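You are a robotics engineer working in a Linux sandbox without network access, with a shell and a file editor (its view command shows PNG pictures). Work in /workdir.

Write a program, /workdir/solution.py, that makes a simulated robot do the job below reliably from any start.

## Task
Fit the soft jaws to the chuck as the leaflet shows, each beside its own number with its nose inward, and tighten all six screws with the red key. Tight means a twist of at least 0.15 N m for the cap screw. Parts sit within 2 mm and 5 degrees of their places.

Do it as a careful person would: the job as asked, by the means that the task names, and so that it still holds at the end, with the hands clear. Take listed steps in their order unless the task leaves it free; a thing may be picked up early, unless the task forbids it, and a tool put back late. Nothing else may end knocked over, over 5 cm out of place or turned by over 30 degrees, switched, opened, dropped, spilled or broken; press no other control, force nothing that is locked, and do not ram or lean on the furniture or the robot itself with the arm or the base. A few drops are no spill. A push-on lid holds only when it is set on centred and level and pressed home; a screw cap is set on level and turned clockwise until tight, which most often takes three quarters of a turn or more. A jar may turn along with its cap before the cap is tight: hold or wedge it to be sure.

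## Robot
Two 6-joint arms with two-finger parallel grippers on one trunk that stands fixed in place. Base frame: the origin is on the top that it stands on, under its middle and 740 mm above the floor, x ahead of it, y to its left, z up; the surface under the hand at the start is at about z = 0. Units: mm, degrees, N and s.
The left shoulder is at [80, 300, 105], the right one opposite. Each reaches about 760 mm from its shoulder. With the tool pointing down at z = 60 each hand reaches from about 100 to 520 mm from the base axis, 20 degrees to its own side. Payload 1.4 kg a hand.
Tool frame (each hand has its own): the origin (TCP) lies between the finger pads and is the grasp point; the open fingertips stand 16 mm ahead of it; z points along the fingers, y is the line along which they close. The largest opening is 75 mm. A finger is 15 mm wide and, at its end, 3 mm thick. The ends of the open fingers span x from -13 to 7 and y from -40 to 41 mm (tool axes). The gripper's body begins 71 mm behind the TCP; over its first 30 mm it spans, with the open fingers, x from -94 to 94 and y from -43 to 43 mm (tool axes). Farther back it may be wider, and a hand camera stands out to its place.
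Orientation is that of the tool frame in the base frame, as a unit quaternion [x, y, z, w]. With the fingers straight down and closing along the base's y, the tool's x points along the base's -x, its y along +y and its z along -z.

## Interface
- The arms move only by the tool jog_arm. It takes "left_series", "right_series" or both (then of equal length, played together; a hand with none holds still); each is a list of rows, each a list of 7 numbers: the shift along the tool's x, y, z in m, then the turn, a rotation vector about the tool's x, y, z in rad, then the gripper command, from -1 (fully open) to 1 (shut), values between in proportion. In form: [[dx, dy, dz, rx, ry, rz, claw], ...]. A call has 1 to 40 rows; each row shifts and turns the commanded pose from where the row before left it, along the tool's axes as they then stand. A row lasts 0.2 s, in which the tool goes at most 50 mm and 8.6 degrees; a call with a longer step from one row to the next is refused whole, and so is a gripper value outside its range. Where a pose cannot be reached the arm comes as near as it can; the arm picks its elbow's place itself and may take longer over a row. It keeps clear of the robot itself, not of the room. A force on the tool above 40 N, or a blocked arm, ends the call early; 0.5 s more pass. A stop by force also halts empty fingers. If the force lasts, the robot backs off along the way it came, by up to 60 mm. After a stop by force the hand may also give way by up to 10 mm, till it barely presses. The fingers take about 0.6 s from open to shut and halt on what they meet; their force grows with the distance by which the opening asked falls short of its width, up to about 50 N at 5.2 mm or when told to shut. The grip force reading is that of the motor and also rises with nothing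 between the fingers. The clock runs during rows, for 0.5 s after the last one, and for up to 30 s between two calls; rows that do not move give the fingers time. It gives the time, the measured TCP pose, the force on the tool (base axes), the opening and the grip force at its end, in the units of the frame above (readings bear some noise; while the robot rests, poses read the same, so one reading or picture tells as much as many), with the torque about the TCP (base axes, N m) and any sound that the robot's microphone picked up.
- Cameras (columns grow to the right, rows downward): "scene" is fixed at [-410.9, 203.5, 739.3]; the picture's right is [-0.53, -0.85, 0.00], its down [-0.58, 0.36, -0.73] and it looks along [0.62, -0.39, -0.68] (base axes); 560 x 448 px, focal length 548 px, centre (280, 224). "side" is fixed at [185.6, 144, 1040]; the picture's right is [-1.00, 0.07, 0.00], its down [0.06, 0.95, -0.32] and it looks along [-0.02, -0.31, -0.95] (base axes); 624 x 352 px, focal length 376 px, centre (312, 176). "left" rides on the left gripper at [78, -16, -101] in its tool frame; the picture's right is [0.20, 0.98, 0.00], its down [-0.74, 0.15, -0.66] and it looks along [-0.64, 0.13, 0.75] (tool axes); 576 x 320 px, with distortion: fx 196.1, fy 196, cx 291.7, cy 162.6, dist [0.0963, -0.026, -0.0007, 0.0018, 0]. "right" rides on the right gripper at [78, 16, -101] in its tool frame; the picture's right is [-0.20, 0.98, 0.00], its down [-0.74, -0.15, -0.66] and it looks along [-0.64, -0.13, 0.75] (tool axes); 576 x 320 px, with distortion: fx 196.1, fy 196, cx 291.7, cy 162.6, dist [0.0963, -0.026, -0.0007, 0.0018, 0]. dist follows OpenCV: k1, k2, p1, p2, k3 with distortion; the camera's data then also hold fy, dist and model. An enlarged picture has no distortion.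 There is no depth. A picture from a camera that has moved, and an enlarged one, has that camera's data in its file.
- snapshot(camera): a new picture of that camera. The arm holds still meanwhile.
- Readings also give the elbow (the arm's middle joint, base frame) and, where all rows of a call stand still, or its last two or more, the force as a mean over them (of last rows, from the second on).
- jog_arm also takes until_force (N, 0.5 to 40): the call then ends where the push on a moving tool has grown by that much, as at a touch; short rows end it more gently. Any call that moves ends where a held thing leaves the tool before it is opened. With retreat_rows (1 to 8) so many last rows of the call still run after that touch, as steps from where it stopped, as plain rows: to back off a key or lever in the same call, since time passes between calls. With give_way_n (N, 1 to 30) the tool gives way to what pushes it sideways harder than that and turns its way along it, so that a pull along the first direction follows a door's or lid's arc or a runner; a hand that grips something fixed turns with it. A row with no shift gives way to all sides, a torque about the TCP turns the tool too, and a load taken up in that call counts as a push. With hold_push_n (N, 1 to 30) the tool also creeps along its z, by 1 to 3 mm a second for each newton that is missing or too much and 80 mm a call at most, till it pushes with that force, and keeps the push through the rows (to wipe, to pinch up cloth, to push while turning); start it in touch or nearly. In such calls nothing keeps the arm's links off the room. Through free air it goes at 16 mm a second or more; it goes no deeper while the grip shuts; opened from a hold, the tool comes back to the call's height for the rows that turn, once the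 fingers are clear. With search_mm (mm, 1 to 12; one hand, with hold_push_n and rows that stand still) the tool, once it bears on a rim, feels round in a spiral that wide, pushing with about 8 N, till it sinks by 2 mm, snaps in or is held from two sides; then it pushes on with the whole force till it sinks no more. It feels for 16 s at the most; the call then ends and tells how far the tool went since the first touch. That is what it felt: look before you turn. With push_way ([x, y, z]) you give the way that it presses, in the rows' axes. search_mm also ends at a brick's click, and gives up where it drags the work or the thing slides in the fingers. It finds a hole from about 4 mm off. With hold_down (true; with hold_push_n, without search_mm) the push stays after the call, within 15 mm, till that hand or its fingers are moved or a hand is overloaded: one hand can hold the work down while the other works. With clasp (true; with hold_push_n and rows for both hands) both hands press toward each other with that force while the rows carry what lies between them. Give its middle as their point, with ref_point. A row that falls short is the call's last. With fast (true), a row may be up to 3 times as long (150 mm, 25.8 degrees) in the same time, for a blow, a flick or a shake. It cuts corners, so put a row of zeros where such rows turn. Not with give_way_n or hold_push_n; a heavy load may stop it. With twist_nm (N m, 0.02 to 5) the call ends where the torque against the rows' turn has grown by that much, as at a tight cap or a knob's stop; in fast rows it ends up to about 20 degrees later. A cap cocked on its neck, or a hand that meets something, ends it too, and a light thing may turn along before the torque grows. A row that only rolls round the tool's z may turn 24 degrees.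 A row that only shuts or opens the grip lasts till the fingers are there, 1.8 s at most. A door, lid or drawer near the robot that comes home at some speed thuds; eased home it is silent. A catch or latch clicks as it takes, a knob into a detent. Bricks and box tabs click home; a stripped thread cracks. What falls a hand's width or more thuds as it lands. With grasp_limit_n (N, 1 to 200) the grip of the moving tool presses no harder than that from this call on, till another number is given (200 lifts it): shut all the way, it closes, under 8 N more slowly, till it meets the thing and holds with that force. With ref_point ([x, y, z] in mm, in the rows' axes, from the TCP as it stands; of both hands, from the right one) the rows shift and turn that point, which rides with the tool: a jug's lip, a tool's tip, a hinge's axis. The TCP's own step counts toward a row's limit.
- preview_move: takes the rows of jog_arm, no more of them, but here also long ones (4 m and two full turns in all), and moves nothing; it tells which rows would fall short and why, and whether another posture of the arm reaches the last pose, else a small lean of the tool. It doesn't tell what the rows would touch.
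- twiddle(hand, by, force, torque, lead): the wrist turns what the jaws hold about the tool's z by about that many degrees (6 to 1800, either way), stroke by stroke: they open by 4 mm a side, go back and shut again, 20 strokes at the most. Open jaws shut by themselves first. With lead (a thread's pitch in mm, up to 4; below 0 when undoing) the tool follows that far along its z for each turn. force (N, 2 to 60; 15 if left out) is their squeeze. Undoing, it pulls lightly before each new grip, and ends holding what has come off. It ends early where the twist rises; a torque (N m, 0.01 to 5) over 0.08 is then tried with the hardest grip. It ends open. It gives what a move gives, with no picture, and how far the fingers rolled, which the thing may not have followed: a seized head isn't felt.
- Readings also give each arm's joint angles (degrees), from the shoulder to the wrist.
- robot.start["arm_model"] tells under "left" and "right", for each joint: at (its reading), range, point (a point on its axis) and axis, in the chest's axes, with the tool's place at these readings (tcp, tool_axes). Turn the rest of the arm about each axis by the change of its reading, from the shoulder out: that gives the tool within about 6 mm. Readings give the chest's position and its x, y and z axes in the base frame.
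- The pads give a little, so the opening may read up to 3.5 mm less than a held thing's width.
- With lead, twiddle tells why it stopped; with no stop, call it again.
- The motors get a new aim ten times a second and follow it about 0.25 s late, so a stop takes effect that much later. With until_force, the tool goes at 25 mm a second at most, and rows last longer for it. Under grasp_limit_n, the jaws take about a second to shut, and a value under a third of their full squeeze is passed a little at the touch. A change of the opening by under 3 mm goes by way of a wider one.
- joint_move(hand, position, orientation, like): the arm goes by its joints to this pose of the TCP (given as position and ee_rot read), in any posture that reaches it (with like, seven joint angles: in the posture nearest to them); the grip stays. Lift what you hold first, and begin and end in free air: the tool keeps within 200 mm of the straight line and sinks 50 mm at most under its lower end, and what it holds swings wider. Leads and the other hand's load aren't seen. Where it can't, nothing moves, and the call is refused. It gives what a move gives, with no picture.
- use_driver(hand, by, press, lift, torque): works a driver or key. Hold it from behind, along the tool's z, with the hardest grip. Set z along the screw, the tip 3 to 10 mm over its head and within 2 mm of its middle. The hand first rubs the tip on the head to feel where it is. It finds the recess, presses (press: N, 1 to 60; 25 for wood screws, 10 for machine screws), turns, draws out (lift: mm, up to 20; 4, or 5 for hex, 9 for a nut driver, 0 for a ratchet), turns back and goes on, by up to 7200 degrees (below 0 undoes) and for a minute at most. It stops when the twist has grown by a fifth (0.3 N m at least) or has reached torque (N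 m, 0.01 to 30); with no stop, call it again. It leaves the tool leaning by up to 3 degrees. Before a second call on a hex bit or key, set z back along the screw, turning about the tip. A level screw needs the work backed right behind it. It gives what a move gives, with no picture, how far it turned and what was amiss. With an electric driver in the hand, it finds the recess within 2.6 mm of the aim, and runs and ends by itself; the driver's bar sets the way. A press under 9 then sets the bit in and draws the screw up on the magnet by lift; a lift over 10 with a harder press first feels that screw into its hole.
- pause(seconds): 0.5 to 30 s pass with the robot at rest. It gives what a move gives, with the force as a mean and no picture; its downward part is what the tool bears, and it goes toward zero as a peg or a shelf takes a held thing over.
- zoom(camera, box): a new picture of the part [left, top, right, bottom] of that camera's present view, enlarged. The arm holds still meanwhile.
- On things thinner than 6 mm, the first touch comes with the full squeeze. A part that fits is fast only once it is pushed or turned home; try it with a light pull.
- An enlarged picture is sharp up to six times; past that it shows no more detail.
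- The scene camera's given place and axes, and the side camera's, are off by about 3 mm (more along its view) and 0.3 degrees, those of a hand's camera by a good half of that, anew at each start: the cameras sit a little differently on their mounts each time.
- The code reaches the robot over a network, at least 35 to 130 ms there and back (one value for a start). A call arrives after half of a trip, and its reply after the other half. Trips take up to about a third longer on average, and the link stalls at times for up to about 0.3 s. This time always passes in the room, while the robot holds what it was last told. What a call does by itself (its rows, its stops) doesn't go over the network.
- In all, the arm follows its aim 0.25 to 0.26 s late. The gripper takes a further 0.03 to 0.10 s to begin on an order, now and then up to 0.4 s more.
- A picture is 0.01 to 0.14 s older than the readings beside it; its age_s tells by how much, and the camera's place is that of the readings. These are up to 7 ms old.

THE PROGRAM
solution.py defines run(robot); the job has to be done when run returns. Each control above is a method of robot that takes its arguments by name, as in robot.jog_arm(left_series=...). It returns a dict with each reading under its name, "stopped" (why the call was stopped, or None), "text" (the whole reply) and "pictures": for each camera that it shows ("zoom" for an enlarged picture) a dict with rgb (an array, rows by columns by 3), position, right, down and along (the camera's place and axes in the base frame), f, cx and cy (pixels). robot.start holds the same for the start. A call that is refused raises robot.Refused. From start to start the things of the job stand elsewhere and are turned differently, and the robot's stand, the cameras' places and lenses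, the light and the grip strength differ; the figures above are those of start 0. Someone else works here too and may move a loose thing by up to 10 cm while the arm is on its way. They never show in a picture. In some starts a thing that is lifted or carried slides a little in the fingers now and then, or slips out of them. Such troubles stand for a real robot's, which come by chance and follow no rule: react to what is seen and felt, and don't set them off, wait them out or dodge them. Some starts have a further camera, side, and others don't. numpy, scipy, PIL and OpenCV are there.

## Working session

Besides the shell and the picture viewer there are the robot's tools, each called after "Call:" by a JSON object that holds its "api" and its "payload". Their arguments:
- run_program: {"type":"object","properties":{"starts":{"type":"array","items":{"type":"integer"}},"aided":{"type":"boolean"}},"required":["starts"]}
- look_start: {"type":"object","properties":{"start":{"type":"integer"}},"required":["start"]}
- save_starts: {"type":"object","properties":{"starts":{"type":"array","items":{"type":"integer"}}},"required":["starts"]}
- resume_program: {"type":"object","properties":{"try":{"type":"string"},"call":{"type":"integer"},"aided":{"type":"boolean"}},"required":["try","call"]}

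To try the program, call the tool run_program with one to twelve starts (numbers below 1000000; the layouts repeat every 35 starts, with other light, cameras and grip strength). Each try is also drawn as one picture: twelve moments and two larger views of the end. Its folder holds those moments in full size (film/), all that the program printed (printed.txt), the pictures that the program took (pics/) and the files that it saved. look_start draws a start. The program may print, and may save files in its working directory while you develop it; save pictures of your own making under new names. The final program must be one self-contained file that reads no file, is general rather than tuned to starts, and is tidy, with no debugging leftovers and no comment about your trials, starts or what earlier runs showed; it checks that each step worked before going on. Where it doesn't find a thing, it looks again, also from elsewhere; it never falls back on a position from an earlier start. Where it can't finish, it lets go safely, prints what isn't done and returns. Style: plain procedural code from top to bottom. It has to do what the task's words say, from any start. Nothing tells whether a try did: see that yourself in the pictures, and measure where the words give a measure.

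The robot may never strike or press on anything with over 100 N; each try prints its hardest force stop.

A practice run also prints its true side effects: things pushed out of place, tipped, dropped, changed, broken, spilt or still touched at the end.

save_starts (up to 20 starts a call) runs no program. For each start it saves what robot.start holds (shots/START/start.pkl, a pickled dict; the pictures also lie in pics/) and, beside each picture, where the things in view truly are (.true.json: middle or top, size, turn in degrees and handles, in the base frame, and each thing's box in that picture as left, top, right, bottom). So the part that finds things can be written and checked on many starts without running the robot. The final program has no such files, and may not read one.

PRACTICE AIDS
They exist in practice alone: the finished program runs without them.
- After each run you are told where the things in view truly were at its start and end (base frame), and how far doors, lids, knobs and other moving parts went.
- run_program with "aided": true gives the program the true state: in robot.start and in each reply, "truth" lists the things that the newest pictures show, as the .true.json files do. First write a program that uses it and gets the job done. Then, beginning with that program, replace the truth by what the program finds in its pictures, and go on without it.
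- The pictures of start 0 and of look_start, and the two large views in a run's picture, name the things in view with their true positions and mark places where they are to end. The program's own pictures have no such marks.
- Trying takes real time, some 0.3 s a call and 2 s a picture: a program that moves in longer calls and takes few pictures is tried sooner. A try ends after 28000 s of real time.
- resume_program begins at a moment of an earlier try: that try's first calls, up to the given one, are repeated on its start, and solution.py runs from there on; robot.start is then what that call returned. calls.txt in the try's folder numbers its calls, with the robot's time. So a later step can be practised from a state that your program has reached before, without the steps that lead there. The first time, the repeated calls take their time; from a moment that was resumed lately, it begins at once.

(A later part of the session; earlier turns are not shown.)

```bash
cd /workdir/dev; cat head.txt; cat m1.py m2.py
```

```text
"""Fit the three soft jaws to the chuck, put in their six screws and tighten them with the red key.

Things are found by fitting their outlines to enlarged pictures of the hand cameras. The arm is first
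calibrated on the chuck; the last millimetres of each fit are found by touch. Units: mm and degrees.
"""
import cv2
import numpy as np
from functools import partial
from types import SimpleNamespace as Bag
from scipy.optimize import least_squares
from scipy.spatial.transform import Rotation

# ---------------------------------------------------------------- geometry

DEG = np.pi / 180
UP = np.array([0., 0., 1.])
DOWNWARD = np.diag([-1., 1., -1.])
def dbg(*a):  # DBG
    print(*a, file=open("dbg.txt", "a"))  # DBG
D6 = np.array([1, 1, 1, DEG, DEG, DEG])  # DBG


def turn(vector):
    return cv2.Rodrigues(np.asarray(vector, float))[0]


def turn_of(R):
    return Rotation.from_matrix(R).as_rotvec()


def spin(axis, angle):
    """Rotation matrices about a coordinate axis (0, 1, 2), for any array of angles in radians."""
    angle = np.asarray(angle, float)
    i, j = (axis + 1) % 3, (axis + 2) % 3
    R = np.zeros(angle.shape + (3, 3))
    R[..., axis, axis] = 1
    R[..., i, i] = R[..., j, j] = np.cos(angle)
    R[..., j, i] = np.sin(angle)
    R[..., i, j] = -R[..., j, i]
    return R


def frame(p=(0, 0, 0), R=np.eye(3)):
    p, R = np.asarray(p, float), np.asarray(R, float)
    T = np.zeros(np.broadcast_shapes(p.shape[:-1], R.shape[:-2]) + (4, 4))
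    T[..., :3, :3], T[..., :3, 3], T[..., 3, 3] = R, p, 1
    return T


def inverse(T):
    return np.linalg.inv(T)


def apply(T, points):
    return np.asarray(points, float) @ np.swapaxes(T[..., :3, :3], -1, -2) + (T[..., None, :3, 3] if T.ndim > 2 else T[:3, 3])


def nudge(v):
    return frame(v[:3], turn(v[3:]))


def between(A, B):
    D = inverse(A) @ B
    return np.r_[D[:3, 3], turn_of(D[:3, :3])]


def shifted(T, by):
    return frame(by) @ T


def flat(x, y, z, yaw):
    return frame((x, y, z), spin(2, yaw * DEG))


def yaw_of(T):
    return np.arctan2(T[1, 0], T[0, 0]) / DEG


def wrap(angle, period=360):
    return (angle + period / 2) % period - period / 2


def unit(v):
    return v / (np.linalg.norm(v, axis=-1, keepdims=True) + 1e-12)


def polar(radius, angle, z=0.):
    return np.stack(np.broadcast_arrays(radius * np.cos(angle * DEG), radius * np.sin(angle * DEG), z), -1)


def facing(yaw, tilt, lean=0.):
    """Tool axes: fingers down, tilted toward the heading (camera below them) and leant sideways."""
    return spin(2, np.asarray(yaw) * DEG) @ spin(1, -np.asarray(tilt) * DEG) @ DOWNWARD @ spin(0, np.asarray(lean) * DEG)


def grid(*axes):
    return [a.ravel().astype(float) for a in np.meshgrid(*axes, indexing="ij")]


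# ---------------------------------------------------------------- the arm

LOW = np.array([-140, -86, 24, -86, -80, -116]) * DEG
HIGH = np.array([140, 110, 170, 86.5, 80, 116]) * DEG
SLACK = np.array([.2, .27, .33, .3, .3, .25]) * DEG
GIVE = np.array([1, 1, 1, 7., 7, 7])


class Trouble(Exception):
    """A step that can't be done as it was begun."""


def read_pose(reading, hand):
    return frame(reading[hand + "_position"], Rotation.from_quat(reading[hand + "_ee_rot"]).as_matrix())


def make_arm(robot, hand):
    """Link lengths and camera mount from the robot's own description."""
    start = robot.start
    model, picture = start["arm_model"][hand], start["pictures"][hand]
    chest = np.array(start["chest position"], float)
    point, axis = np.array(model["point"], float), unit(np.array(model["axis"], float))
    axes = Rotation.from_matrix(np.array(model["tool_axes"]).T).as_matrix()
    wrist = point[5] + axis[5] * ((point[6] - point[5]) @ axis[5])
    upper, fore = point[3] - point[1], point[4] - point[3]
    arm = Bag(robot=robot, hand=hand, base=point[0, :2], height=point[1, 2] + chest[2],
              offset=np.linalg.norm((point[1] - point[0])[:2]), upper=np.linalg.norm(upper), fore=np.linalg.norm(fore),
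              crook=model["at"][3] * DEG - np.arctan2(np.cross(upper, fore) @ axis[3], upper @ fore),
              neck=np.linalg.norm(wrist - point[4]), tcp=axes.T @ (np.array(model["tcp"]) - wrist))
    tool = frame(start[hand + "_position"], axes)
    arm.lens = {k: picture[k] for k in ("f", "cx", "cy", "dist")}
    arm.size = picture["rgb"].shape[1::-1]
    arm.stated_mount = arm.mount = inverse(tool) @ camera_pose(picture)
    arm.bias, arm.sag, arm.lift = np.zeros(6), np.zeros(6), 0.
    arm.claw, arm.held, arm.samples, arm.blocked, arm.floor = -1., None, [], [], 105.
    arm.dice = np.random.default_rng(0)
    take_reading(arm, start)
    arm.aim, arm.way = arm.q.copy(), np.zeros(6)
    return arm


def forward(arm, q, links=False):
    q = np.asarray(q, float)
    yaw = spin(2, q[..., 0])

    def link(pitch, length):
        return length * (yaw @ spin(1, pitch))[..., 2]
    pitch = q[..., 1] + q[..., 2] + q[..., 3] - np.pi
    shoulder = np.r_[arm.base, arm.height] + arm.offset * yaw[..., 0]
    elbow = shoulder + link(q[..., 1], arm.upper)
    hinge = elbow + link(q[..., 1] + q[..., 2] - arm.crook, arm.fore)
    wrist = hinge - link(pitch, arm.neck)
    neck = yaw @ spin(1, pitch) @ DOWNWARD
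    R = neck @ spin(0, q[..., 4]) @ spin(2, q[..., 5])
    T = frame(wrist + R @ arm.tcp, R)
    return (T, shoulder, elbow, hinge, wrist, neck) if links else T


def backward(arm, T):
    R = T[..., :3, :3]
    wrist = T[..., :3, 3] - R @ arm.tcp
    dx, dy = wrist[..., 0] - arm.base[0], wrist[..., 1] - arm.base[1]
    yaw = np.arctan2(dy, dx)
    M = spin(2, -yaw) @ R
    pitch = np.arctan2(-M[..., 0, 2], -M[..., 2, 2])
    r = np.hypot(dx, dy) - arm.offset + arm.neck * np.sin(pitch)
    z = wrist[..., 2] - arm.height + arm.neck * np.cos(pitch)
    bend = np.arccos(np.clip((r * r + z * z - arm.upper ** 2 - arm.fore ** 2) / (2 * arm.upper * arm.fore), -1, 1))
    shoulder = np.arctan2(r, z) - np.arctan2(arm.fore * np.sin(bend), arm.upper + arm.fore * np.cos(bend))
    elbow = bend + arm.crook
    return np.stack([yaw, shoulder, elbow, wrap(pitch + np.pi - shoulder - elbow, 2 * np.pi),
                     np.arcsin(np.clip(-M[..., 1, 2], -1, 1)), np.arctan2(M[..., 1, 0], M[..., 1, 1])], -1)


def droop(arm, q):
    """Lever of the hand's weight about each joint, in units of 100 mm."""
    T, shoulder, elbow, hinge, wrist, neck = forward(arm, q, True)
    weight = wrist + 90 * T[..., :3, 2]

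    def lever(point, axis):
        return -(np.cross(axis, weight - point))[..., 2] / 100
    zero = np.zeros(np.shape(q)[:-1])
    side = neck[..., 1]
    return np.stack([zero, lever(shoulder, side), lever(elbow, side), lever(hinge, side), lever(wrist, neck[..., 0]), zero], -1)


def true_pose(arm, q=None):
    q = arm.q if q is None else q
    return shifted(forward(arm, q + arm.bias + arm.sag * droop(arm, q)), arm.lift * UP)


def joints_for(arm, T):
    """The joint readings at which the tool truly stands at T."""
    q = backward(arm, shifted(T, -arm.lift * UP))
    return q - arm.bias - arm.sag * droop(arm, q)


def room(q):
    """Degrees left to the nearest joint limit."""
    return np.minimum(q - LOW, HIGH - q).min(-1) / DEG


def take_reading(arm, reading):
    arm.reading = reading
    arm.q = backward(arm, read_pose(reading, arm.hand))
    arm.gap = reading[arm.hand + "_finger_gap"]


def lose(arm, thing, why):
    """Forget a thing that isn't where it was, but remember where to begin looking for it."""
    arm.things[:] = [t for t in arm.things if t is not thing]
    arm.hints[thing.kind] = thing.pose[:3, 3]
    raise Trouble("the %s %s" % (thing.kind, why))


def play(arm, aims, **options):
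    """Send joint aims as rows of jog_arm. Returns why it stopped, or None."""
    path = [arm.aim]
    for q in aims:
        n = 1
        while True:
            part = path[-1] + (q - path[-1]) * np.arange(n + 1)[:, None] / n
            T = forward(arm, part)
            D = inverse(T[:-1]) @ T[1:]
            if np.linalg.norm(D[:, :3, 3], axis=1).max() < 45 and np.linalg.norm(turn_of(D[:, :3, :3]), axis=1).max() < 8.3 * DEG:
                break
            n += 1
        path += list(part[1:])
    path = np.array(path)
    T = forward(arm, path)
    D = inverse(T[:-1]) @ T[1:]
    rows = np.c_[D[:, :3, 3] / 1000, turn_of(D[:, :3, :3]), np.full(len(D), arm.claw)].tolist()
    for k in range(0, len(rows), 40):
        reading = arm.robot.jog_arm(**{arm.hand + "_series": rows[k:k + 40]}, **options)
        take_reading(arm, reading)
        stop, dropped = reading["stopped"], arm.held and arm.gap < arm.held.width - 3.5
        if "out of reach" in reading["text"]: dbg("SHORT", [l for l in reading["text"].split("\n") if "out of reach" in l])  # DBG
        if "out of reach" in reading["text"]:
            stop = "out of reach"
        if stop or dropped:
            dbg("STOP", stop, arm.gap, arm.q / DEG)
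            arm.aim, arm.way = arm.q.copy(), np.zeros(6)
        if dropped:
            thing, arm.held = arm.held, None
            thing.pose, arm.claw = true_pose(arm) @ arm.grip, -.2
            play(arm, [arm.aim] * 2)
            lose(arm, thing, "slipped from the fingers")
        if stop:
            if not options or stop == "out of reach":
                arm.blocked.append(path[min(np.argmin(np.abs(path - arm.q).max(1)) + 1, len(path) - 1)])
            return stop
    for step in np.diff(path, axis=0):
        arm.way = np.clip(arm.way + step / SLACK, -1, 1)
    arm.aim = path[-1]
    return None


def camera_pose(picture):
    axes = np.c_[picture["right"], picture["down"], picture["along"]]
    return frame(picture["position"], Rotation.from_matrix(axes).as_matrix())


def lens_pixels(arm, X):
    """Pixels, in the hand camera's plain picture, of points given in its own frame."""
    x = X[..., :2] / np.maximum(X[..., 2:], 1)
    r2 = np.minimum((x * x).sum(-1, keepdims=True), 3.5)
    k = arm.lens["dist"]
    return arm.lens["f"] * x * (1 + k[0] * r2 + k[1] * r2 * r2) + [arm.lens["cx"], arm.lens["cy"]]


def zoom_box(size, pixels, pad):
    size = np.array(size, float)
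    low, high = np.clip(pixels.min(0) - pad, 0, size), np.clip(pixels.max(0) + pad, 0, size)
    half = size / 2 * np.clip(((high - low) / size).max(), 1 / 6, 1)
    middle = np.clip((low + high) / 2, half, size - half)
    return [int(round(v)) for v in np.r_[middle - half, middle + half]]


def look(arm, points=None, pad=8, box=None):
    """An enlarged picture of the hand camera that holds these points of the room."""
    pose = true_pose(arm) @ arm.mount
    if box is None:
        box = zoom_box(arm.size, lens_pixels(arm, apply(inverse(pose), points)), pad)
    picture = arm.robot.zoom(camera=arm.hand, box=box)["pictures"]["zoom"]
    return Bag(rgb=picture["rgb"], f=picture["f"], cx=picture["cx"], cy=picture["cy"], pose=pose, q=arm.q.copy(), gap=arm.gap)
from m1 import *

# ---------------------------------------------------------------- fitting outlines to pictures
# An outline is an array with a row per edge point: place, tangent, outward direction, the colour
# weights by which the inside exceeds the outside (zeros: any contrast), and the normal of its face.

DARK, LIGHT, ANY = (-.33, -.34, -.33), (.33, .34, .33), (0, 0, 0)
OPAQUE = 255
HUES = [(1, -.7, -.3), (.5, .5, -1), (-1, .2, .8)]


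def edge_rows(places, tangents, outward, colour, face):
    places = np.atleast_2d(places)
    return np.hstack([np.broadcast_to(np.asarray(a, float), places.shape) for a in (places, tangents, outward, colour, face)])


def ring(middle, radius, colour, n=24, start=0, end=360, face=UP):
    a = (start + (end - start) * (np.arange(n) + .5) / n) * DEG
    out = np.c_[np.cos(a), np.sin(a), 0 * a]
    return edge_rows(np.array(middle) + radius * out, np.cross(UP, out), out, colour, face)


def segment(a, b, outward, colour, n=6, face=(0, 0, 0)):
    a, b = np.array(a, float), np.array(b, float)
    return edge_rows(a + (b - a) * (np.arange(n)[:, None] + 1) / (n + 1), unit(b - a), outward, colour, face)


def patch(middle, u, v, colour, n=6, sides=(0, 1, 2, 3)):
    """The border of a rectangle with half sides u and v; it faces along u x v."""
    middle, u, v = (np.array(a, float) for a in (middle, u, v))
    borders = [(u, v), (v, u), (-u, v), (-v, u)]
    return np.vstack([segment(middle + o - t, middle + o + t, unit(o), colour, n, unit(np.cross(u, v))) for o, t in [borders[k] for k in sides]])


def barrel(eye, radius, low, high, colour, n=8):
    """The two silhouette lines of a cylinder about the z axis, seen from eye."""
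    toward = np.arctan2(eye[1], eye[0]) / DEG
    half = np.arccos(min(1, radius / max(np.hypot(eye[0], eye[1]), 1e-6))) / DEG
    return np.vstack([segment(polar(radius, a, low), polar(radius, a, high), polar(1, a), colour, n) for a in (toward - half, toward + half)])


def pixels(picture, X):
    return picture.f * X[..., :2] / np.maximum(X[..., 2:], 10) + [picture.cx - .5, picture.cy - .5]


def project(picture, points):
    return pixels(picture, apply(inverse(picture.pose), points))


def rays(picture, u):
    u = np.asarray(u, float)
    d = np.concatenate([(u - [picture.cx - .5, picture.cy - .5]) / picture.f, np.ones(u.shape[:-1] + (1,))], -1)
    return unit(d @ picture.pose[:3, :3].T)


def at_height(picture, u, z):
    d, eye = rays(picture, u), picture.pose[:3, 3]
    return eye + d * (z - eye[2]) / np.minimum(d[..., 2:], -1e-3)


def sample(image, u):
    grid_u = u.reshape(u.shape[0], -1, 2).astype("f4")
    return cv2.remap(image, grid_u[..., 0], grid_u[..., 1], cv2.INTER_LINEAR, borderMode=cv2.BORDER_REPLICATE).reshape(*u.shape[:-1], -1)


def in_sight(picture, X):
    """Which points of the camera's frame lie in the picture and are not masked."""
    u = pixels(picture, X)
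    h, w = picture.rgb.shape[:2]
    ok = (X[..., 2] > 20) & (u[..., 0] > 3) & (u[..., 0] < w - 4) & (u[..., 1] > 3) & (u[..., 1] < h - 4)
    mask = picture.hidden[u[ok][:, 1].astype(int), u[ok][:, 0].astype(int)]
    ok[ok] = (mask == 0) | (mask < OPAQUE) & (apply(picture.pose, X[ok])[:, 2] > mask)
    return ok


def lay_outline(picture, T, outline):
    """The outline's points that the picture can show: rows, their numbers, pixels and outward normals."""
    C = inverse(picture.pose) @ T
    eye = inverse(C)[:3, 3]
    rows = outline(eye) if callable(outline) else outline
    X = apply(C, rows[:, :3])
    faced = (unit(eye - rows[:, :3]) * rows[:, 12:]).sum(1) >= .12 * np.abs(rows[:, 12:]).max(1)
    index = np.nonzero(faced & in_sight(picture, X))[0]
    rows, X = rows[index], X[index]
    u = pixels(picture, X)
    along, out = (pixels(picture, X + .05 * rows[:, k:k + 3] @ C[:3, :3].T) - u for k in (3, 6))
    normal = unit(along[:, ::-1] * [1, -1])
    return rows, index, u, normal * np.where((normal * out).sum(1) < 0, -1, 1)[:, None]


def contrast(change, colour, share):
    return np.where(np.abs(colour).sum(1)[:, None] > 0, np.einsum("nkc,nc->nk", change, colour), share * np.linalg.norm(change, axis=2))


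def blurred(picture, sigma):
    if sigma not in picture.blurs:
        picture.blurs[sigma] = cv2.GaussianBlur(picture.rgb.astype("f4"), (0, 0), sigma)
    return picture.blurs[sigma]


def find_edges(picture, u, normal, colour, reach):
    """Distance along each normal to the best edge within reach, and its strength."""
    s = np.arange(-int(reach * 2) - 3, int(reach * 2) + 4) / 2
    line, side = u[:, None] + s[None, :, None] * normal[:, None], 1.5 * (normal[:, ::-1] * [1, -1])[:, None]
    profile = sum(sample(blurred(picture, 1.), line + k * side) for k in (-1, 0, 1)) / 3
    g, s = contrast((profile[:, :-4] - profile[:, 4:]) / 2, colour, .58), s[2:-2]
    peak = (g[:, 1:-1] >= g[:, :-2]) & (g[:, 1:-1] > g[:, 2:])
    merit = np.sqrt(np.maximum(g[:, 1:-1], 0)) * (1 - .5 * (s[1:-1] / (reach + .5)) ** 2)
    k, i = np.argmax(np.where(peak, merit, -1), axis=1) + 1, np.arange(len(u))
    a, b, c, peak = g[i, k - 1], g[i, k], g[i, k + 1], peak[i, k - 1]
    return s[k] + peak * .25 * (a - c) / np.minimum(a - 2 * b + c, -1e-6), b * peak


def edge_slopes(picture, T, places, targets, normal):
    """Pixel misses of outline points, and how they change with a small move of the thing."""
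    C = inverse(picture.pose) @ T
    X = apply(C, places)
    g = (picture.f / X[:, 2:] * np.c_[normal, -(normal * X[:, :2]).sum(1) / X[:, 2]]) @ C[:3, :3]
    return ((targets - pixels(picture, X)) * normal).sum(1), np.c_[g, np.cross(places, g)]


def fit(pictures, prior, outline, spread, start=None, reaches=(9, 6, 4, 2.5, 2.5), weak=1.2):
    """The pose that lays the outline on the pictures' edges. spread: trust in the prior (mm, degrees)."""
    T = prior if start is None else start
    trust = np.diag(1 / np.r_[spread[:3], np.array(spread[3:]) * DEG] ** 2)
    for reach in reaches:
        found, shown = [], 0
        for picture in pictures:
            rows, index, u, normal = lay_outline(picture, T, outline)
            shown += len(rows)
            if len(rows):
                s, strength = find_edges(picture, u, normal, rows[:, 9:12], reach)
                k = strength > weak
                found.append((picture, rows[k, :3], (u + s[:, None] * normal)[k], normal[k], np.minimum(strength[k] / (4 * weak), 1), index[k]))
        if sum(len(f[1]) for f in found) < 6:
            return Bag(pose=T, share=0., count=0, shown=shown, doubt=np.full(6, 99.), found=[])
        for k in range(4):
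            H, b, misses = trust.copy(), -trust @ between(prior, T), []
            for picture, places, targets, normal, weight, _ in found:
                miss, J = edge_slopes(picture, T, places, targets, normal)
                weight = weight / (1 + (miss / (reach * (.4 if k else .8))) ** 2) ** 2
                H += J.T @ (J * weight[:, None])
                b += J.T @ (weight * miss)
                misses.append(miss)
            T = T @ nudge(np.linalg.solve(H, b))
    count = int((np.abs(np.concatenate(misses)) < 1.2).sum())
    return Bag(pose=T, share=count / shown, count=count, shown=shown, found=found, information=H,
               doubt=np.sqrt(np.diag(np.linalg.inv(H))) / [1, 1, 1, DEG, DEG, DEG])


def slide(picture, poses, outline, span, level=None):
    """Of these poses, each slid over the picture by up to span pixels, the best on its edges: (score, pose)."""
    sigma = max(1., round(span / 12))
    image = blurred(picture, sigma)
    slope = [cv2.Sobel(image, -1, 1 - k, k) * (sigma / 8) * (picture.hidden < OPAQUE)[..., None] for k in (0, 1)]
    for g in slope:
        g[[0, -1]] = g[:, [0, -1]] = 0
    steps = np.arange(-np.ceil(span / sigma), np.ceil(span / sigma) + 1) * sigma
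    shifts = np.c_[tuple(grid(steps, steps))]
    best, eye = (-1., poses[0]), picture.pose[:3, 3]
    open_view = Bag(**{**vars(picture), "hidden": picture.hidden % OPAQUE})
    for T in poses:
        rows, _, u, normal = lay_outline(open_view, T, outline)
        if len(rows) < 8:
            continue
        where = u[:, None] + shifts
        change = -sum(sample(slope[k], where) * normal[:, k, None, None] for k in (0, 1))
        score = np.tanh(contrast(change, rows[:, 9:12], .3) / 5).sum(0) / (len(rows) + 8)
        k = np.argmax(score)
        if score[k] > best[0]:
            middle = apply(T, rows[:, :3].mean(0))
            target = project(picture, middle) + shifts[k]
            moved = eye + rays(picture, target) * np.linalg.norm(middle - eye) if level is None else at_height(picture, target, middle[2])
            best = score[k], shifted(T, moved - middle)
    return best


def hand_shapes(gap):
    """Convex pieces of the hand, in the tool's frame."""
    finger = np.array([[6, 0, 17], [6, 3, 17], [-6, 0, 17], [-6, 3, 17], [7, 0, -50], [7, 23, -50], [-60, 0, -27], [-60, 16, -27], [-97, 0, -42], [-97, 23, -42], [-97, 23, -55], [-97, 0, -55]], float) + [0, gap / 2, 0]
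    wide = max(43, gap / 2 + 24)
    return [finger, finger * [1, -1, 1], np.c_[tuple(grid([-97, 8], [-wide, wide], [-76, -50]))]]


def cover(picture, points, margin=0, height=OPAQUE):
    """Mask the convex hull of these points: wholly, or for what lies lower than height."""
    mask, hull = np.zeros_like(picture.hidden), cv2.convexHull(np.clip(project(picture, points), -8000, 8000).round().astype("i4"))
    cv2.fillConvexPoly(mask, hull, height)
    if margin:
        cv2.polylines(mask, [hull], True, height, 2 * int(margin) + 1)
    picture.hidden = np.maximum(picture.hidden, mask)


def prepare(picture, mount=None):
    picture.blurs, picture.hidden = {}, np.zeros(picture.rgb.shape[:2], "u1")
    if mount is not None:
        for shape in hand_shapes(picture.gap):
            cover(picture, apply(picture.pose @ inverse(mount), shape), 2 + picture.f / 110)
    return picture


def drum(eye, radius, low, high, colour, n=8, ends=(1, 1), chamfer=0.):
    """The silhouette of a cylinder about the z axis, with its lower and upper end where asked."""
    toward = np.arctan2(eye[1], eye[0]) / DEG
    rows = [barrel(eye, radius, low, high, colour, n)]
    for z, wanted, near in ((low, ends[0], eye[2] > low), (high, ends[1], eye[2] < high)):
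        if wanted:
            middle = toward + (0 if near else 180)
            rows.append(ring((0, 0, z), radius - chamfer, colour, 10, middle - 75, middle + 75, (0, 0, 0)))
    return np.vstack(rows)


def unless_overlapped(rows, eye, inside):
    """Turn away the rows whose line of sight passes through another piece."""
    way = unit(rows[:, :3] - eye)
    crossed = inside(rows[:, None, :3] + np.arange(-45, 45, 1.5)[:, None] * way[:, None]).any(1)
    rows[crossed, 12:] = way[crossed]
    return rows


def in_drum(radius, low, high):
    return lambda P: (P[..., 0] ** 2 + P[..., 1] ** 2 < radius ** 2) & (P[..., 2] > low) & (P[..., 2] < high)


def rounded_box(eye, middle, half, radius, colour, counts):
    """The silhouette lines of a box with rounded edges."""
    core, rows = np.array(half, float) - radius, []
    for k in range(3):
        i, j, axis = (k + 1) % 3, (k + 2) % 3, np.eye(3)[k]
        for si, sj in zip(*grid((-1, 1), (-1, 1))):
            corner = np.zeros(3)
            corner[i], corner[j] = si * core[i], sj * core[j]
            view = (eye - middle - corner) * (1 - axis)
            out = unit(np.cross(axis, view))
            out *= np.sign(out[i] * si + out[j] * sj)
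            lean = radius / max(np.linalg.norm(view), radius)
            out = out * np.sqrt(1 - lean ** 2) + unit(view) * lean
            on_rim = out[i] * si > -.02 and out[j] * sj > -.02
            place = middle + corner + radius * out
            rows.append(segment(place - axis * core[k], place + axis * core[k], out, colour, counts[k], (0, 0, 0) if on_rim else -unit(view)))
    for signs in np.c_[tuple(grid(*[(-1, 1)] * 3))]:
        view = eye - middle - signs * core
        across, lean = unit(np.cross(view, UP)), radius / max(np.linalg.norm(view), radius)
        out = polar(np.sqrt(1 - lean ** 2), np.arange(0, 360, 15), lean) @ [across, np.cross(unit(view), across), unit(view)]
        rows.append(edge_rows(middle + signs * core + radius * out, unit(np.cross(view, out)), out, colour, -unit(view) * (out * signs < 0).any(1)[:, None]))
    return np.vstack(rows)
```

```bash
cd /workdir/dev; cat m3.py m4.py
```

```text
from m2 import *

# ---------------------------------------------------------------- the things of the job
# Each thing has an outline for the cameras and solids (frame, half sides, corner radius) for the planner.

CHUCK_TOP, SEAT, HOLE = 55.5, 6.5, 13.
SCREW, SHANK, KEY = 35., 27., 110.
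PLATE, BLOCK = 6., 20.
BLOCK_HOLES = np.c_[tuple(grid((-45, 0, 45), (-25, 25), (BLOCK,)))]
RED, TAN = HUES[0], (.8, .2, -1)


def solid(middle, half, radius=0., R=np.eye(3)):
    return frame(middle, R), np.array(half, float), radius


def post(radius, low, high):
    return solid((0, 0, (low + high) / 2), (radius, radius, (high - low) / 2), radius)


def rod(a, b, radius):
    way = unit(b - a)
    side = unit(np.cross(way, [.3, .9, .1]))
    return solid((a + b) / 2, (radius, radius, np.linalg.norm(b - a) / 2 + radius / 2), radius, np.c_[side, np.cross(way, side), way])


def make_chuck(pose):
    rows, solids = [], [post(82.5, -CHUCK_TOP, 0), solid((0, 0, PLATE / 2 - CHUCK_TOP), (95, 95, PLATE / 2))]
    for k in range(3):
        rows += [patch(polar(62, 30 + 120 * k), (10, 0, 0), (0, 9, 0), HUES[k]), ring(polar(58, 78 + 120 * k), 7.5, DARK),
                 ring((0, 0, -.8), 82.5, ANY, 14, 120 * k + 14, 120 * k + 106)]
        rows += [ring(polar(r, 120 * k, 8), 3.45, DARK, 10) for r in (42, 68)]
        solids.append(solid(polar(55, 120 * k, 4), (28, 13, 4), 0, spin(2, 120 * k * DEG)))
    return Bag(kind="chuck", pose=pose, outline=np.vstack(rows), solids=solids)


def seat_of(chuck, k):
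    return chuck.pose @ flat(*polar(55, 120 * k, SEAT), 120 * k + 180)


def make_jaw(k, pose):
    """Its origin lies under the middle between the holes; x points to the nose."""
    rows = [ring((x, 0, 30), 8, ANY, 16) for x in (-HOLE, HOLE)]
    rows += [patch((0, 0, 30), (4.8, 0, 0), (0, 9.9, 0), HUES[k]), patch((3.4, 0, 30), (29.6, 0, 0), (0, 13.1, 0), ANY, 8, (1, 2, 3)),
             patch((-26.1, 0, 17.3), (0, -12, 0), (0, 0, 11.8), HUES[k]), segment((43, -5, 24.5), (43, 5, 24.5), (1, 0, 0), ANY, 3, UP)]
    for s in (-1, 1):
        rows += [patch((0, s * 13.1, 16.5), (-s * 9, 0, 0), (0, 0, 8.9), HUES[k], 5),
                 segment((-26, s * 13.1, .6), (25, s * 13.1, .6), -UP, ANY, 6, (0, s, 0)),
                 segment((-26.1, s * 13.1, 4), (-26.1, s * 13.1, 30), (-1, 0, 0), ANY, 5, (0, s, 0)),
                 segment((33, s * 13.1, 24.5), (43, s * 5, 24.5), (.6, s * .8, 0), ANY, 4, UP),
                 segment((33, s * 13.1, 4), (43, s * 5, 4), -UP, ANY, 4, (.6, s * .8, 0))]
    return Bag(kind="jaw", number=k, pose=pose, placed=False, outline=np.vstack(rows), solids=[solid((3.5, 0, 15), (29.5, 13, 15)), solid((34, 0, 14.5), (9, 9, 10.5), 5)])


def screw_outline(sunk, eye):
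    """A screw with its tip at the origin, of which the lowest part may be out of sight."""
    if sunk > SHANK:
        return drum(eye, 6.42, sunk, SCREW, DARK, 5, (0, 1), .15)
    shank = drum(eye, 3.93, sunk, SHANK, DARK, 14, (sunk == 0, 0), .45)
    head = drum(eye, 6.42, SHANK, SCREW, DARK, 5, (1, 1), .15)
    return np.vstack([unless_overlapped(shank, eye, in_drum(7, SHANK - .5, SCREW)), unless_overlapped(head, eye, in_drum(4.5, 0, SHANK - 1))])


def make_screw(pose, sunk=0.):
    return Bag(kind="screw", pose=pose, sunk=sunk, placed=False, tries=0, berth=-4 * (pose[2, 2] < .5),
               outline=partial(screw_outline, sunk), solids=[post(4, 0, SHANK), post(6.5, SHANK, SCREW)])


def hex_shaft(eye, low, high):
    """The two silhouette lines of the key's shaft."""
    angles = 30 + 60 * np.arange(6)
    side = np.sign((polar(1, angles + 30) * (eye - polar(3, angles + 30))).sum(1))
    return np.vstack([segment(polar(3.45, a, low), polar(3.45, a, high), polar(1, a), ANY, 24) for a in angles[side != np.roll(side, 1)]])


def key_outline(sunk, eye):
    """The key with its tip at the origin and its handle along x. In the hand, the fingers hide a part of the handle."""
    middle, half = np.array([0, 0, KEY - 10]), np.array([39.8, 8.9, 10])

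    def in_handle(P):
        return (np.abs(P - middle) < half).all(-1)
    handle = unless_overlapped(rounded_box(eye, middle, half, 6, RED, (14, 6, 6)), eye, in_drum(7.5, 79, 90))
    shown = (sunk > 0) | (handle[:, 0] < -22) | (handle[:, 2] > KEY - 8) & (handle[:, 1] * np.sign(eye[1]) < 3)
    return np.vstack([handle[shown], unless_overlapped(drum(eye, 7, 79, 90, RED, 5, (1, 0), .3), eye, in_handle),
                      unless_overlapped(hex_shaft(eye, max(sunk, 5), 79), eye, lambda P: in_handle(P) | in_drum(7.5, 79, 92)(P))])


def make_key(pose, sunk=0.):
    return Bag(kind="key", pose=pose, outline=partial(key_outline, sunk), solids=[post(3.5, 0, 80), post(7, 80, 92), solid((0, 0, KEY - 10), (40, 9, 10))])


def make_holder(key):
    return Bag(kind="holder", pose=key.pose @ frame(-10 * UP), solids=[solid((0, 0, 22), (24, 24, 23))])


def make_block(pose):
    """The wooden block with six holes for screws."""
    rows = [patch((0, 0, BLOCK), (68.5, 0, 0), (0, 49.5, 0), TAN, 12)] + [ring(hole, 4.2, DARK, 8) for hole in BLOCK_HOLES]
    return Bag(kind="block", pose=pose, outline=np.vstack(rows), solids=[solid((0, 0, BLOCK / 2), (70, 50, BLOCK / 2))])


def make_leaflet(pose, berth):
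    """A folded card that stands like a roof; its ridge runs along x."""
    return Bag(kind="leaflet", pose=pose, berth=berth, solids=[solid((0, s * 38, 130), (218, 10, 143), 0, spin(0, s * 20 * DEG)) for s in (-1, 1)])


def make_wall(chuck, leaflet):
    """The chuck's plate lies square on the bench, whose wall is behind the leaflet."""
    yaw = yaw_of(leaflet.pose) + wrap(yaw_of(chuck.pose) - yaw_of(leaflet.pose), 90)
    return Bag(kind="wall", pose=flat(*chuck.pose[:2, 3], 0, yaw), solids=[solid((0, 540, 400), (1200, 100, 400))])


def corners(thing, pose=None):
    """Points whose hull holds the thing."""
    points = []
    for T, half, radius in thing.solids:
        a, z = grid(np.arange(22.5, 360, 45) * DEG, (-half[2], half[2]))
        out = np.c_[np.cos(a), np.sin(a)]
        points.append(apply(T, np.c_[np.sign(out) * (half[:2] - radius) + 1.08 * radius * out, z]))
    return apply(thing.pose if pose is None else pose, np.vstack(points))


def middle_of(thing):
    points = corners(thing, np.eye(4))
    return apply(thing.pose, (points.min(0) + points.max(0)) / 2)


def cover_thing(picture, thing, margin=2.):
    for part in thing.solids:
        cover(picture, corners(Bag(pose=thing.pose, solids=[part])), margin * picture.f / 150)


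def view(arm, points, pad=8, hide=()):
    """An enlarged picture of these points, with the hand, its load and the given things masked."""
    picture = prepare(look(arm, points, pad), arm.mount)
    for thing in hide:
        cover_thing(picture, thing)
    return picture


def outline_points(thing):
    return apply(thing.pose, thing.outline[:, :3]) if thing.kind == "chuck" else corners(thing)


# ---------------------------------------------------------------- calibration
# The joints read a few degrees off. Sightings of one fixed thing from many sides tell by how much.

def note_sighting(arm, picture, found):
    seen = inverse(picture.pose) @ found.pose
    tool = inverse(arm.mount @ seen)
    lever = np.block([[tool[:3, :3], np.cross(tool[:3, 3], tool[:3, :3].T).T], [np.zeros((3, 3)), tool[:3, :3]]])
    scatter = 2 * np.linalg.inv(found.information) + lever @ np.diag([.4 ** 2] * 3 + [(.15 * DEG) ** 2] * 3) @ lever.T
    arm.samples.append((picture.q, seen, np.linalg.inv(np.linalg.cholesky(scatter))))


def calibrate(arm, thing, height):
    q, seen, whiten = (np.array(a) for a in zip(*arm.samples))
    x, y = thing.pose[:2, 3]
    guess = flat(x, y, height, yaw_of(thing.pose))
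    spread = np.array([.3, 1, 1.5, 3, 3, 3, .01, .3, .3, .7, .7, .01, 2, 2, 2, .3, .3, .3, 50, 50, 5, 20])

    def misses(v, lenience):
        arm.bias, arm.sag = v[:6] * DEG, v[6:12] * DEG
        arm.mount = arm.stated_mount @ nudge(np.r_[v[12:15], v[15:18] * DEG])
        thing.pose, arm.lift = guess @ flat(v[18], v[19], 0, v[21]), v[20]
        D = inverse(true_pose(arm, q) @ arm.mount @ seen) @ thing.pose
        e = np.einsum("nij,nj->ni", whiten, np.c_[D[:, :3, 3], turn_of(D[:, :3, :3])])
        size = np.linalg.norm(e, axis=1, keepdims=True)
        return np.r_[(e / np.sqrt(1 + lenience * size ** 2)).ravel(), v / spread]
    v = np.zeros(len(spread))
    for lenience in (0, 1 / 36):
        v = least_squares(misses, v, x_scale=spread, max_nfev=20, args=(lenience,)).x
    misses(v, lenience)
from m3 import *

# ---------------------------------------------------------------- keeping clear


def hand_beads(arm, gap):
    """Balls (x, y, z, radius) that fill the hand, in the tool's frame."""
    beads = []
    for z, back in ((15.5, -6), (11, -12), (6, -18), (0, -25), (-8, -35), (-17, -47), (-27, -60), (-38, -92)):
        r = 1.5 + (15.5 - z) * .16
        beads += [(x, s * (gap / 2 + r), z, r) for s in (-1, 1) for x in np.linspace(back + r, 6.5 - r, 3 + (back < -20) + (back < -50))]
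    wide = max(43, gap / 2 + 24) - 15
    beads += [(x, y, -61, 17) for x, y in zip(*grid(np.linspace(-82, -7, 4), np.linspace(-wide, wide, 4)))]
    beads += [(-44, 0, z, 36) for z in (-100, -135, -170)]
    eye = arm.stated_mount[:3, 3]
    return np.array(beads + [(*(eye + [7, 0, -4]), 24), (45, eye[1], -112, 16), (12, eye[1] / 2, -112, 18)])


def thing_beads(thing, pose):
    beads = []
    for T, half, _ in thing.solids:
        axis, r = np.argmax(half), np.sort(half)[1]
        along = np.linspace(r - half[axis], half[axis] - r, int(half[axis] / max(r, 5)) + 2)
        beads.append(np.c_[apply(pose @ T, along[:, None] * np.eye(3)[axis]), np.full(len(along), r)])
    return np.vstack(beads)


def distance(points, things):
    """From each point to the nearest of these things, up to 100 mm."""
    flat_points = points.reshape(-1, 3)
    nearest = np.full(len(flat_points), 100.)
    for thing in things:
        hull = corners(thing)
        near = np.nonzero(((flat_points > hull.min(0) - 100) & (flat_points < hull.max(0) + 100)).all(1))[0]
        for T, half, radius in thing.solids:
            p = np.abs(apply(inverse(thing.pose @ T), flat_points[near])) - half
            a, b = p[:, 0] + radius, p[:, 1] + radius
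            side = np.hypot(np.maximum(a, 0), np.maximum(b, 0)) + np.minimum(np.maximum(a, b), 0) - radius
            d = np.hypot(np.maximum(side, 0), np.maximum(p[:, 2], 0)) + np.minimum(np.maximum(side, p[:, 2]), 0)
            nearest[near] = np.minimum(nearest[near], d - getattr(thing, "berth", 0))
    return nearest.reshape(points.shape[:-1])


def arm_beads(arm, q):
    """Balls along the links behind it, in the room."""
    T, shoulder, elbow, hinge, wrist, _ = forward(arm, q, True)
    places = [wrist, hinge] + [hinge + (elbow - hinge) * k / 4 for k in range(1, 5)] + [(elbow + shoulder) / 2]
    return np.stack(places, -2), np.array([42, 45, 40, 40, 40, 48, 45])


def arm_as_thing(arm):
    T, shoulder, elbow, hinge, wrist, _ = forward(arm, arm.q + arm.bias, True)
    hand = (T @ frame((0, 0, -90)), np.array([100., 65, 108]), 0.)
    return Bag(kind="arm", pose=np.eye(4), berth=28, solids=[rod(shoulder, elbow, 45), rod(elbow, hinge, 45), rod(hinge, wrist, 45), hand])


def make_mast():
    """The post that leans back between the arms."""
    return Bag(kind="mast", pose=np.eye(4), solids=[solid((-6, 0, 20), (52, 52, 20), 52), rod(np.array([0., 0, 40]), np.array([-200., 0, 470]), 28)])


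def body_distance(arm, points):
    """From each point to the room that the robot keeps free round its mast and the feet of its arms."""
    foot, rooms = np.r_[np.abs(arm.base), 0], []
    points = np.where([False, True, False], np.abs(points), points)
    for a, way, radius in ((foot + (0, -74, 17), (0, 148, 0), 49), (foot, (2, 0, 105), 62), ((-8, 0, 0), (0, 0, 3), 69),
                           ((-6, 0, 31), (-205, 0, 420), 44), ((-108, 0, 241), (-103, 0, 210), 70)):
        along = np.clip((points - a) @ way / np.dot(way, way), 0, 1)
        rooms.append(np.linalg.norm(points - a - along[..., None] * way, axis=-1) - radius)
    return np.min(rooms, 0)


def clearance(arm, q, gap=None, skip=(), load=True, floor=0.):
    """Room in mm between the arm at each of these joint readings and everything known. The robot judges its own body by the readings."""
    q = np.atleast_2d(q)
    beads = hand_beads(arm, arm.gap if gap is None else gap)
    if arm.held and load:
        beads = np.vstack([beads, thing_beads(arm.held, arm.grip)])
    links, radii = arm_beads(arm, q + arm.bias)
    points, radii = np.concatenate([apply(true_pose(arm, q), beads[:, :3]), links], 1), np.r_[beads[:, 3], radii]
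    read = np.concatenate([apply(forward(arm, q), beads[:, :3]), arm_beads(arm, q)[0][:, :-1]], 1)
    things = [t for t in arm.things if t is not arm.held and not any(t is s for s in skip)] + [arm_as_thing(arm.other)]
    free = (np.minimum(distance(points, things), points[..., 2] - floor) - radii).min(1)
    return np.min([free, (body_distance(arm, read) - radii[:-1]).min(1)] + [span(q, blocked) - 4 for blocked in arm.blocked], 0)


def rate(arm, poses, gap=None, skip=(), load=True, floor=0.):
    """For each pose, the degrees to the joints' limits and the room around the arm (-99: out of reach)."""
    q = joints_for(arm, poses)
    spare = np.where(np.linalg.norm((true_pose(arm, q) - poses)[:, :3, 3], axis=1) < 1, room(q), -99)
    free = np.full(len(q), -99.)
    if (spare > 0).any():
        free[spare > 0] = clearance(arm, q[spare > 0], gap, skip, load, floor)
    return spare, free


def span(a, b):
    return np.abs((a - b) * [2.5, 2.5, 2, 1.2, 1, .8]).max(-1) / DEG


def way_is_free(arm, a, b, margin, ends):
    """Near its ends a way need not be roomier than they are."""
    n = int(span(a, b) / 4) + 2
    s = np.linspace(0, 1, n + 1)[1:-1]
    need = np.minimum(margin, np.minimum(ends[0] - 2 + .2 * s * span(a, b), ends[1] - 2 + .2 * (1 - s) * span(a, b)))
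    return (clearance(arm, a + s[:, None] * (b - a), floor=arm.floor) >= need).all()


def route(arm, goal, margin=22):
    """Joint aims that lead from here to the goal without touching anything."""
    ends = np.array([arm.q, goal])
    free = clearance(arm, ends, floor=arm.floor)
    if way_is_free(arm, arm.q, goal, margin, free):
        return [goal]
    rng, T = arm.dice, true_pose(arm, ends)
    raised = np.concatenate([frame(rng.normal(0, 12, (40, 3)) + rng.uniform(15, 130, (40, 1)) * UP) @ t for t in T])
    mixed = ends[0] + rng.uniform(-.1, 1.1, (220, 1)) * (ends[1] - ends[0]) + rng.normal(0, [15, 20, 20, 25, 15, 20], (220, 6)) * DEG
    nodes = np.clip(np.vstack([joints_for(arm, raised), mixed - [0, 15 * DEG, 0, 0, 0, 0]]), LOW + DEG, HIGH - DEG)
    nodes = nodes[clearance(arm, nodes, floor=arm.floor) > margin + 3]
    nodes = nodes[np.argsort(span(nodes, ends[0]) + span(nodes, ends[1]))][:110]
    outward, inward = [], []
    for node in nodes:
        leaves, arrives = (way_is_free(arm, ends[k], node, margin, (free[k], 99)) for k in (0, 1))
        if leaves and arrives:
            return [node, goal]
        for a, b in [(node, b) for b in inward[:6] if leaves] + [(a, node) for a in outward[:6] if arrives]:
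            if way_is_free(arm, a, b, margin, (99, 99)):
                return [a, b, goal]
        outward, inward = outward + [node] * int(leaves), inward + [node] * int(arrives)
    if margin > 8:
        return route(arm, goal, margin / 2)
    raise Trouble("no free way for the " + arm.hand + " arm")


# ---------------------------------------------------------------- moving


def eased(start, aims, pace):
    """The way through these aims in steps of about pace degrees that begin and end gently."""
    path = np.array([start] + list(aims))
    along = np.r_[0, np.cumsum(span(path[1:], path[:-1]) + 1e-6)]
    n = int(along[-1] / pace) + 3
    steps = np.minimum(np.minimum(np.arange(1, n + 1), np.arange(n, 0, -1)) / 2.5, 1)
    at = np.union1d(np.cumsum(steps) / steps.sum() * along[-1] * (1 - 1e-9), along[1:-1])
    return np.stack([np.interp(at, along, path[:, j]) for j in range(6)], 1)


def heed(arm, share):
    """In free air the readings show how far the arm's aim has crept from where it is thought to be."""
    arm.aim = arm.aim + share * (arm.q + arm.way * SLACK - arm.aim)


def travel(arm, T):
    goal = np.clip(joints_for(arm, T), LOW, HIGH)
    for _ in range(4):
        if not play(arm, eased(arm.aim, route(arm, goal), 9 if arm.held else 12)) and span(arm.q, goal) < 10:
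            return heed(arm, .7)
        dbg("travel short", (arm.q - goal) / DEG)
        arm.aim = arm.q.copy()
    raise Trouble("the " + arm.hand + " arm is blocked")


def line(arm, A, B, step):
    """Joint readings along the straight way from A to B, about step mm or degrees apart."""
    v = between(A, B)
    n = int(np.ceil(max(np.linalg.norm(v[:3]), np.linalg.norm(v[3:]) / DEG, 1e-3) / step))
    return joints_for(arm, np.array([A @ nudge(v * k / n) for k in range(1, n + 1)]))


def levers(arm, q, point):
    """How a point of the tool moves (mm) and turns (rad) per radian of each joint."""
    T, moved = true_pose(arm, q), true_pose(arm, q + 1e-5 * np.eye(6))
    return np.c_[apply(moved, np.array([point], float))[:, 0] - apply(T, point), turn_of(moved[:, :3, :3] @ T[:3, :3].T)].T / 1e-5


def pressing(arm, q, point):
    """The change of aim, a millimetre deep, that pushes this point of the tool straight down."""
    rise = levers(arm, q, point)[2]
    return -rise * GIVE / (rise ** 2 @ GIVE)


def with_lead(arm, path):
    """Aims that run ahead of the path by as much as the joints' friction holds them back."""
    aims, way, last = [], arm.way, arm.aim - arm.way * SLACK
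    for q in path:
        way, last = np.clip(way + (q - last) / (.5 * SLACK), -1, 1), q
        aims.append(np.clip(q + way * SLACK, LOW - DEG, HIGH + DEG))
    return aims, way


def aimed_pose(arm):
    return true_pose(arm, arm.aim - arm.way * SLACK)


def follow(arm, path, **options):
    aims, way = with_lead(arm, path)
    stop = play(arm, aims, **options)
    arm.way = 0 * way if stop else way
    return stop


def glide(arm, T, step=8.):
    if follow(arm, line(arm, aimed_pose(arm), T, step)):
        raise Trouble("the " + arm.hand + " hand is held up")


def withdraw(arm):
    """Raise the hand out of the reach of what lies on the table."""
    T = true_pose(arm)
    path = line(arm, T, shifted(T, np.clip(130 - T[2, 3], 0, 50) * UP), 8)
    if room(path[0]) > -1:
        follow(arm, path[room(path) > -1])


def settle(arm, T, point=(0, 0, 0), within=.8, tries=5):
    """Shake the joints free of their friction until this point of the tool rests where T puts it."""
    goal = joints_for(arm, T)
    for k in range(tries):
        play(arm, [goal + a * SLACK for a in (1.8, -1.6, 1.3, -1.1, .9, -.7, 0)])
        arm.way = np.zeros(6)
        miss = apply(true_pose(arm), point) - apply(T, point)
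        if np.linalg.norm(miss * [1, 1, .4]) < within:
            break
        heed(arm, .7 if k == 0 else .4)
    return miss


def set_gap(arm, gap, **options):
    arm.claw = float(np.clip(1 - gap / 37.5, -1, 1))
    return play(arm, [arm.aim] * 2, **options)
```

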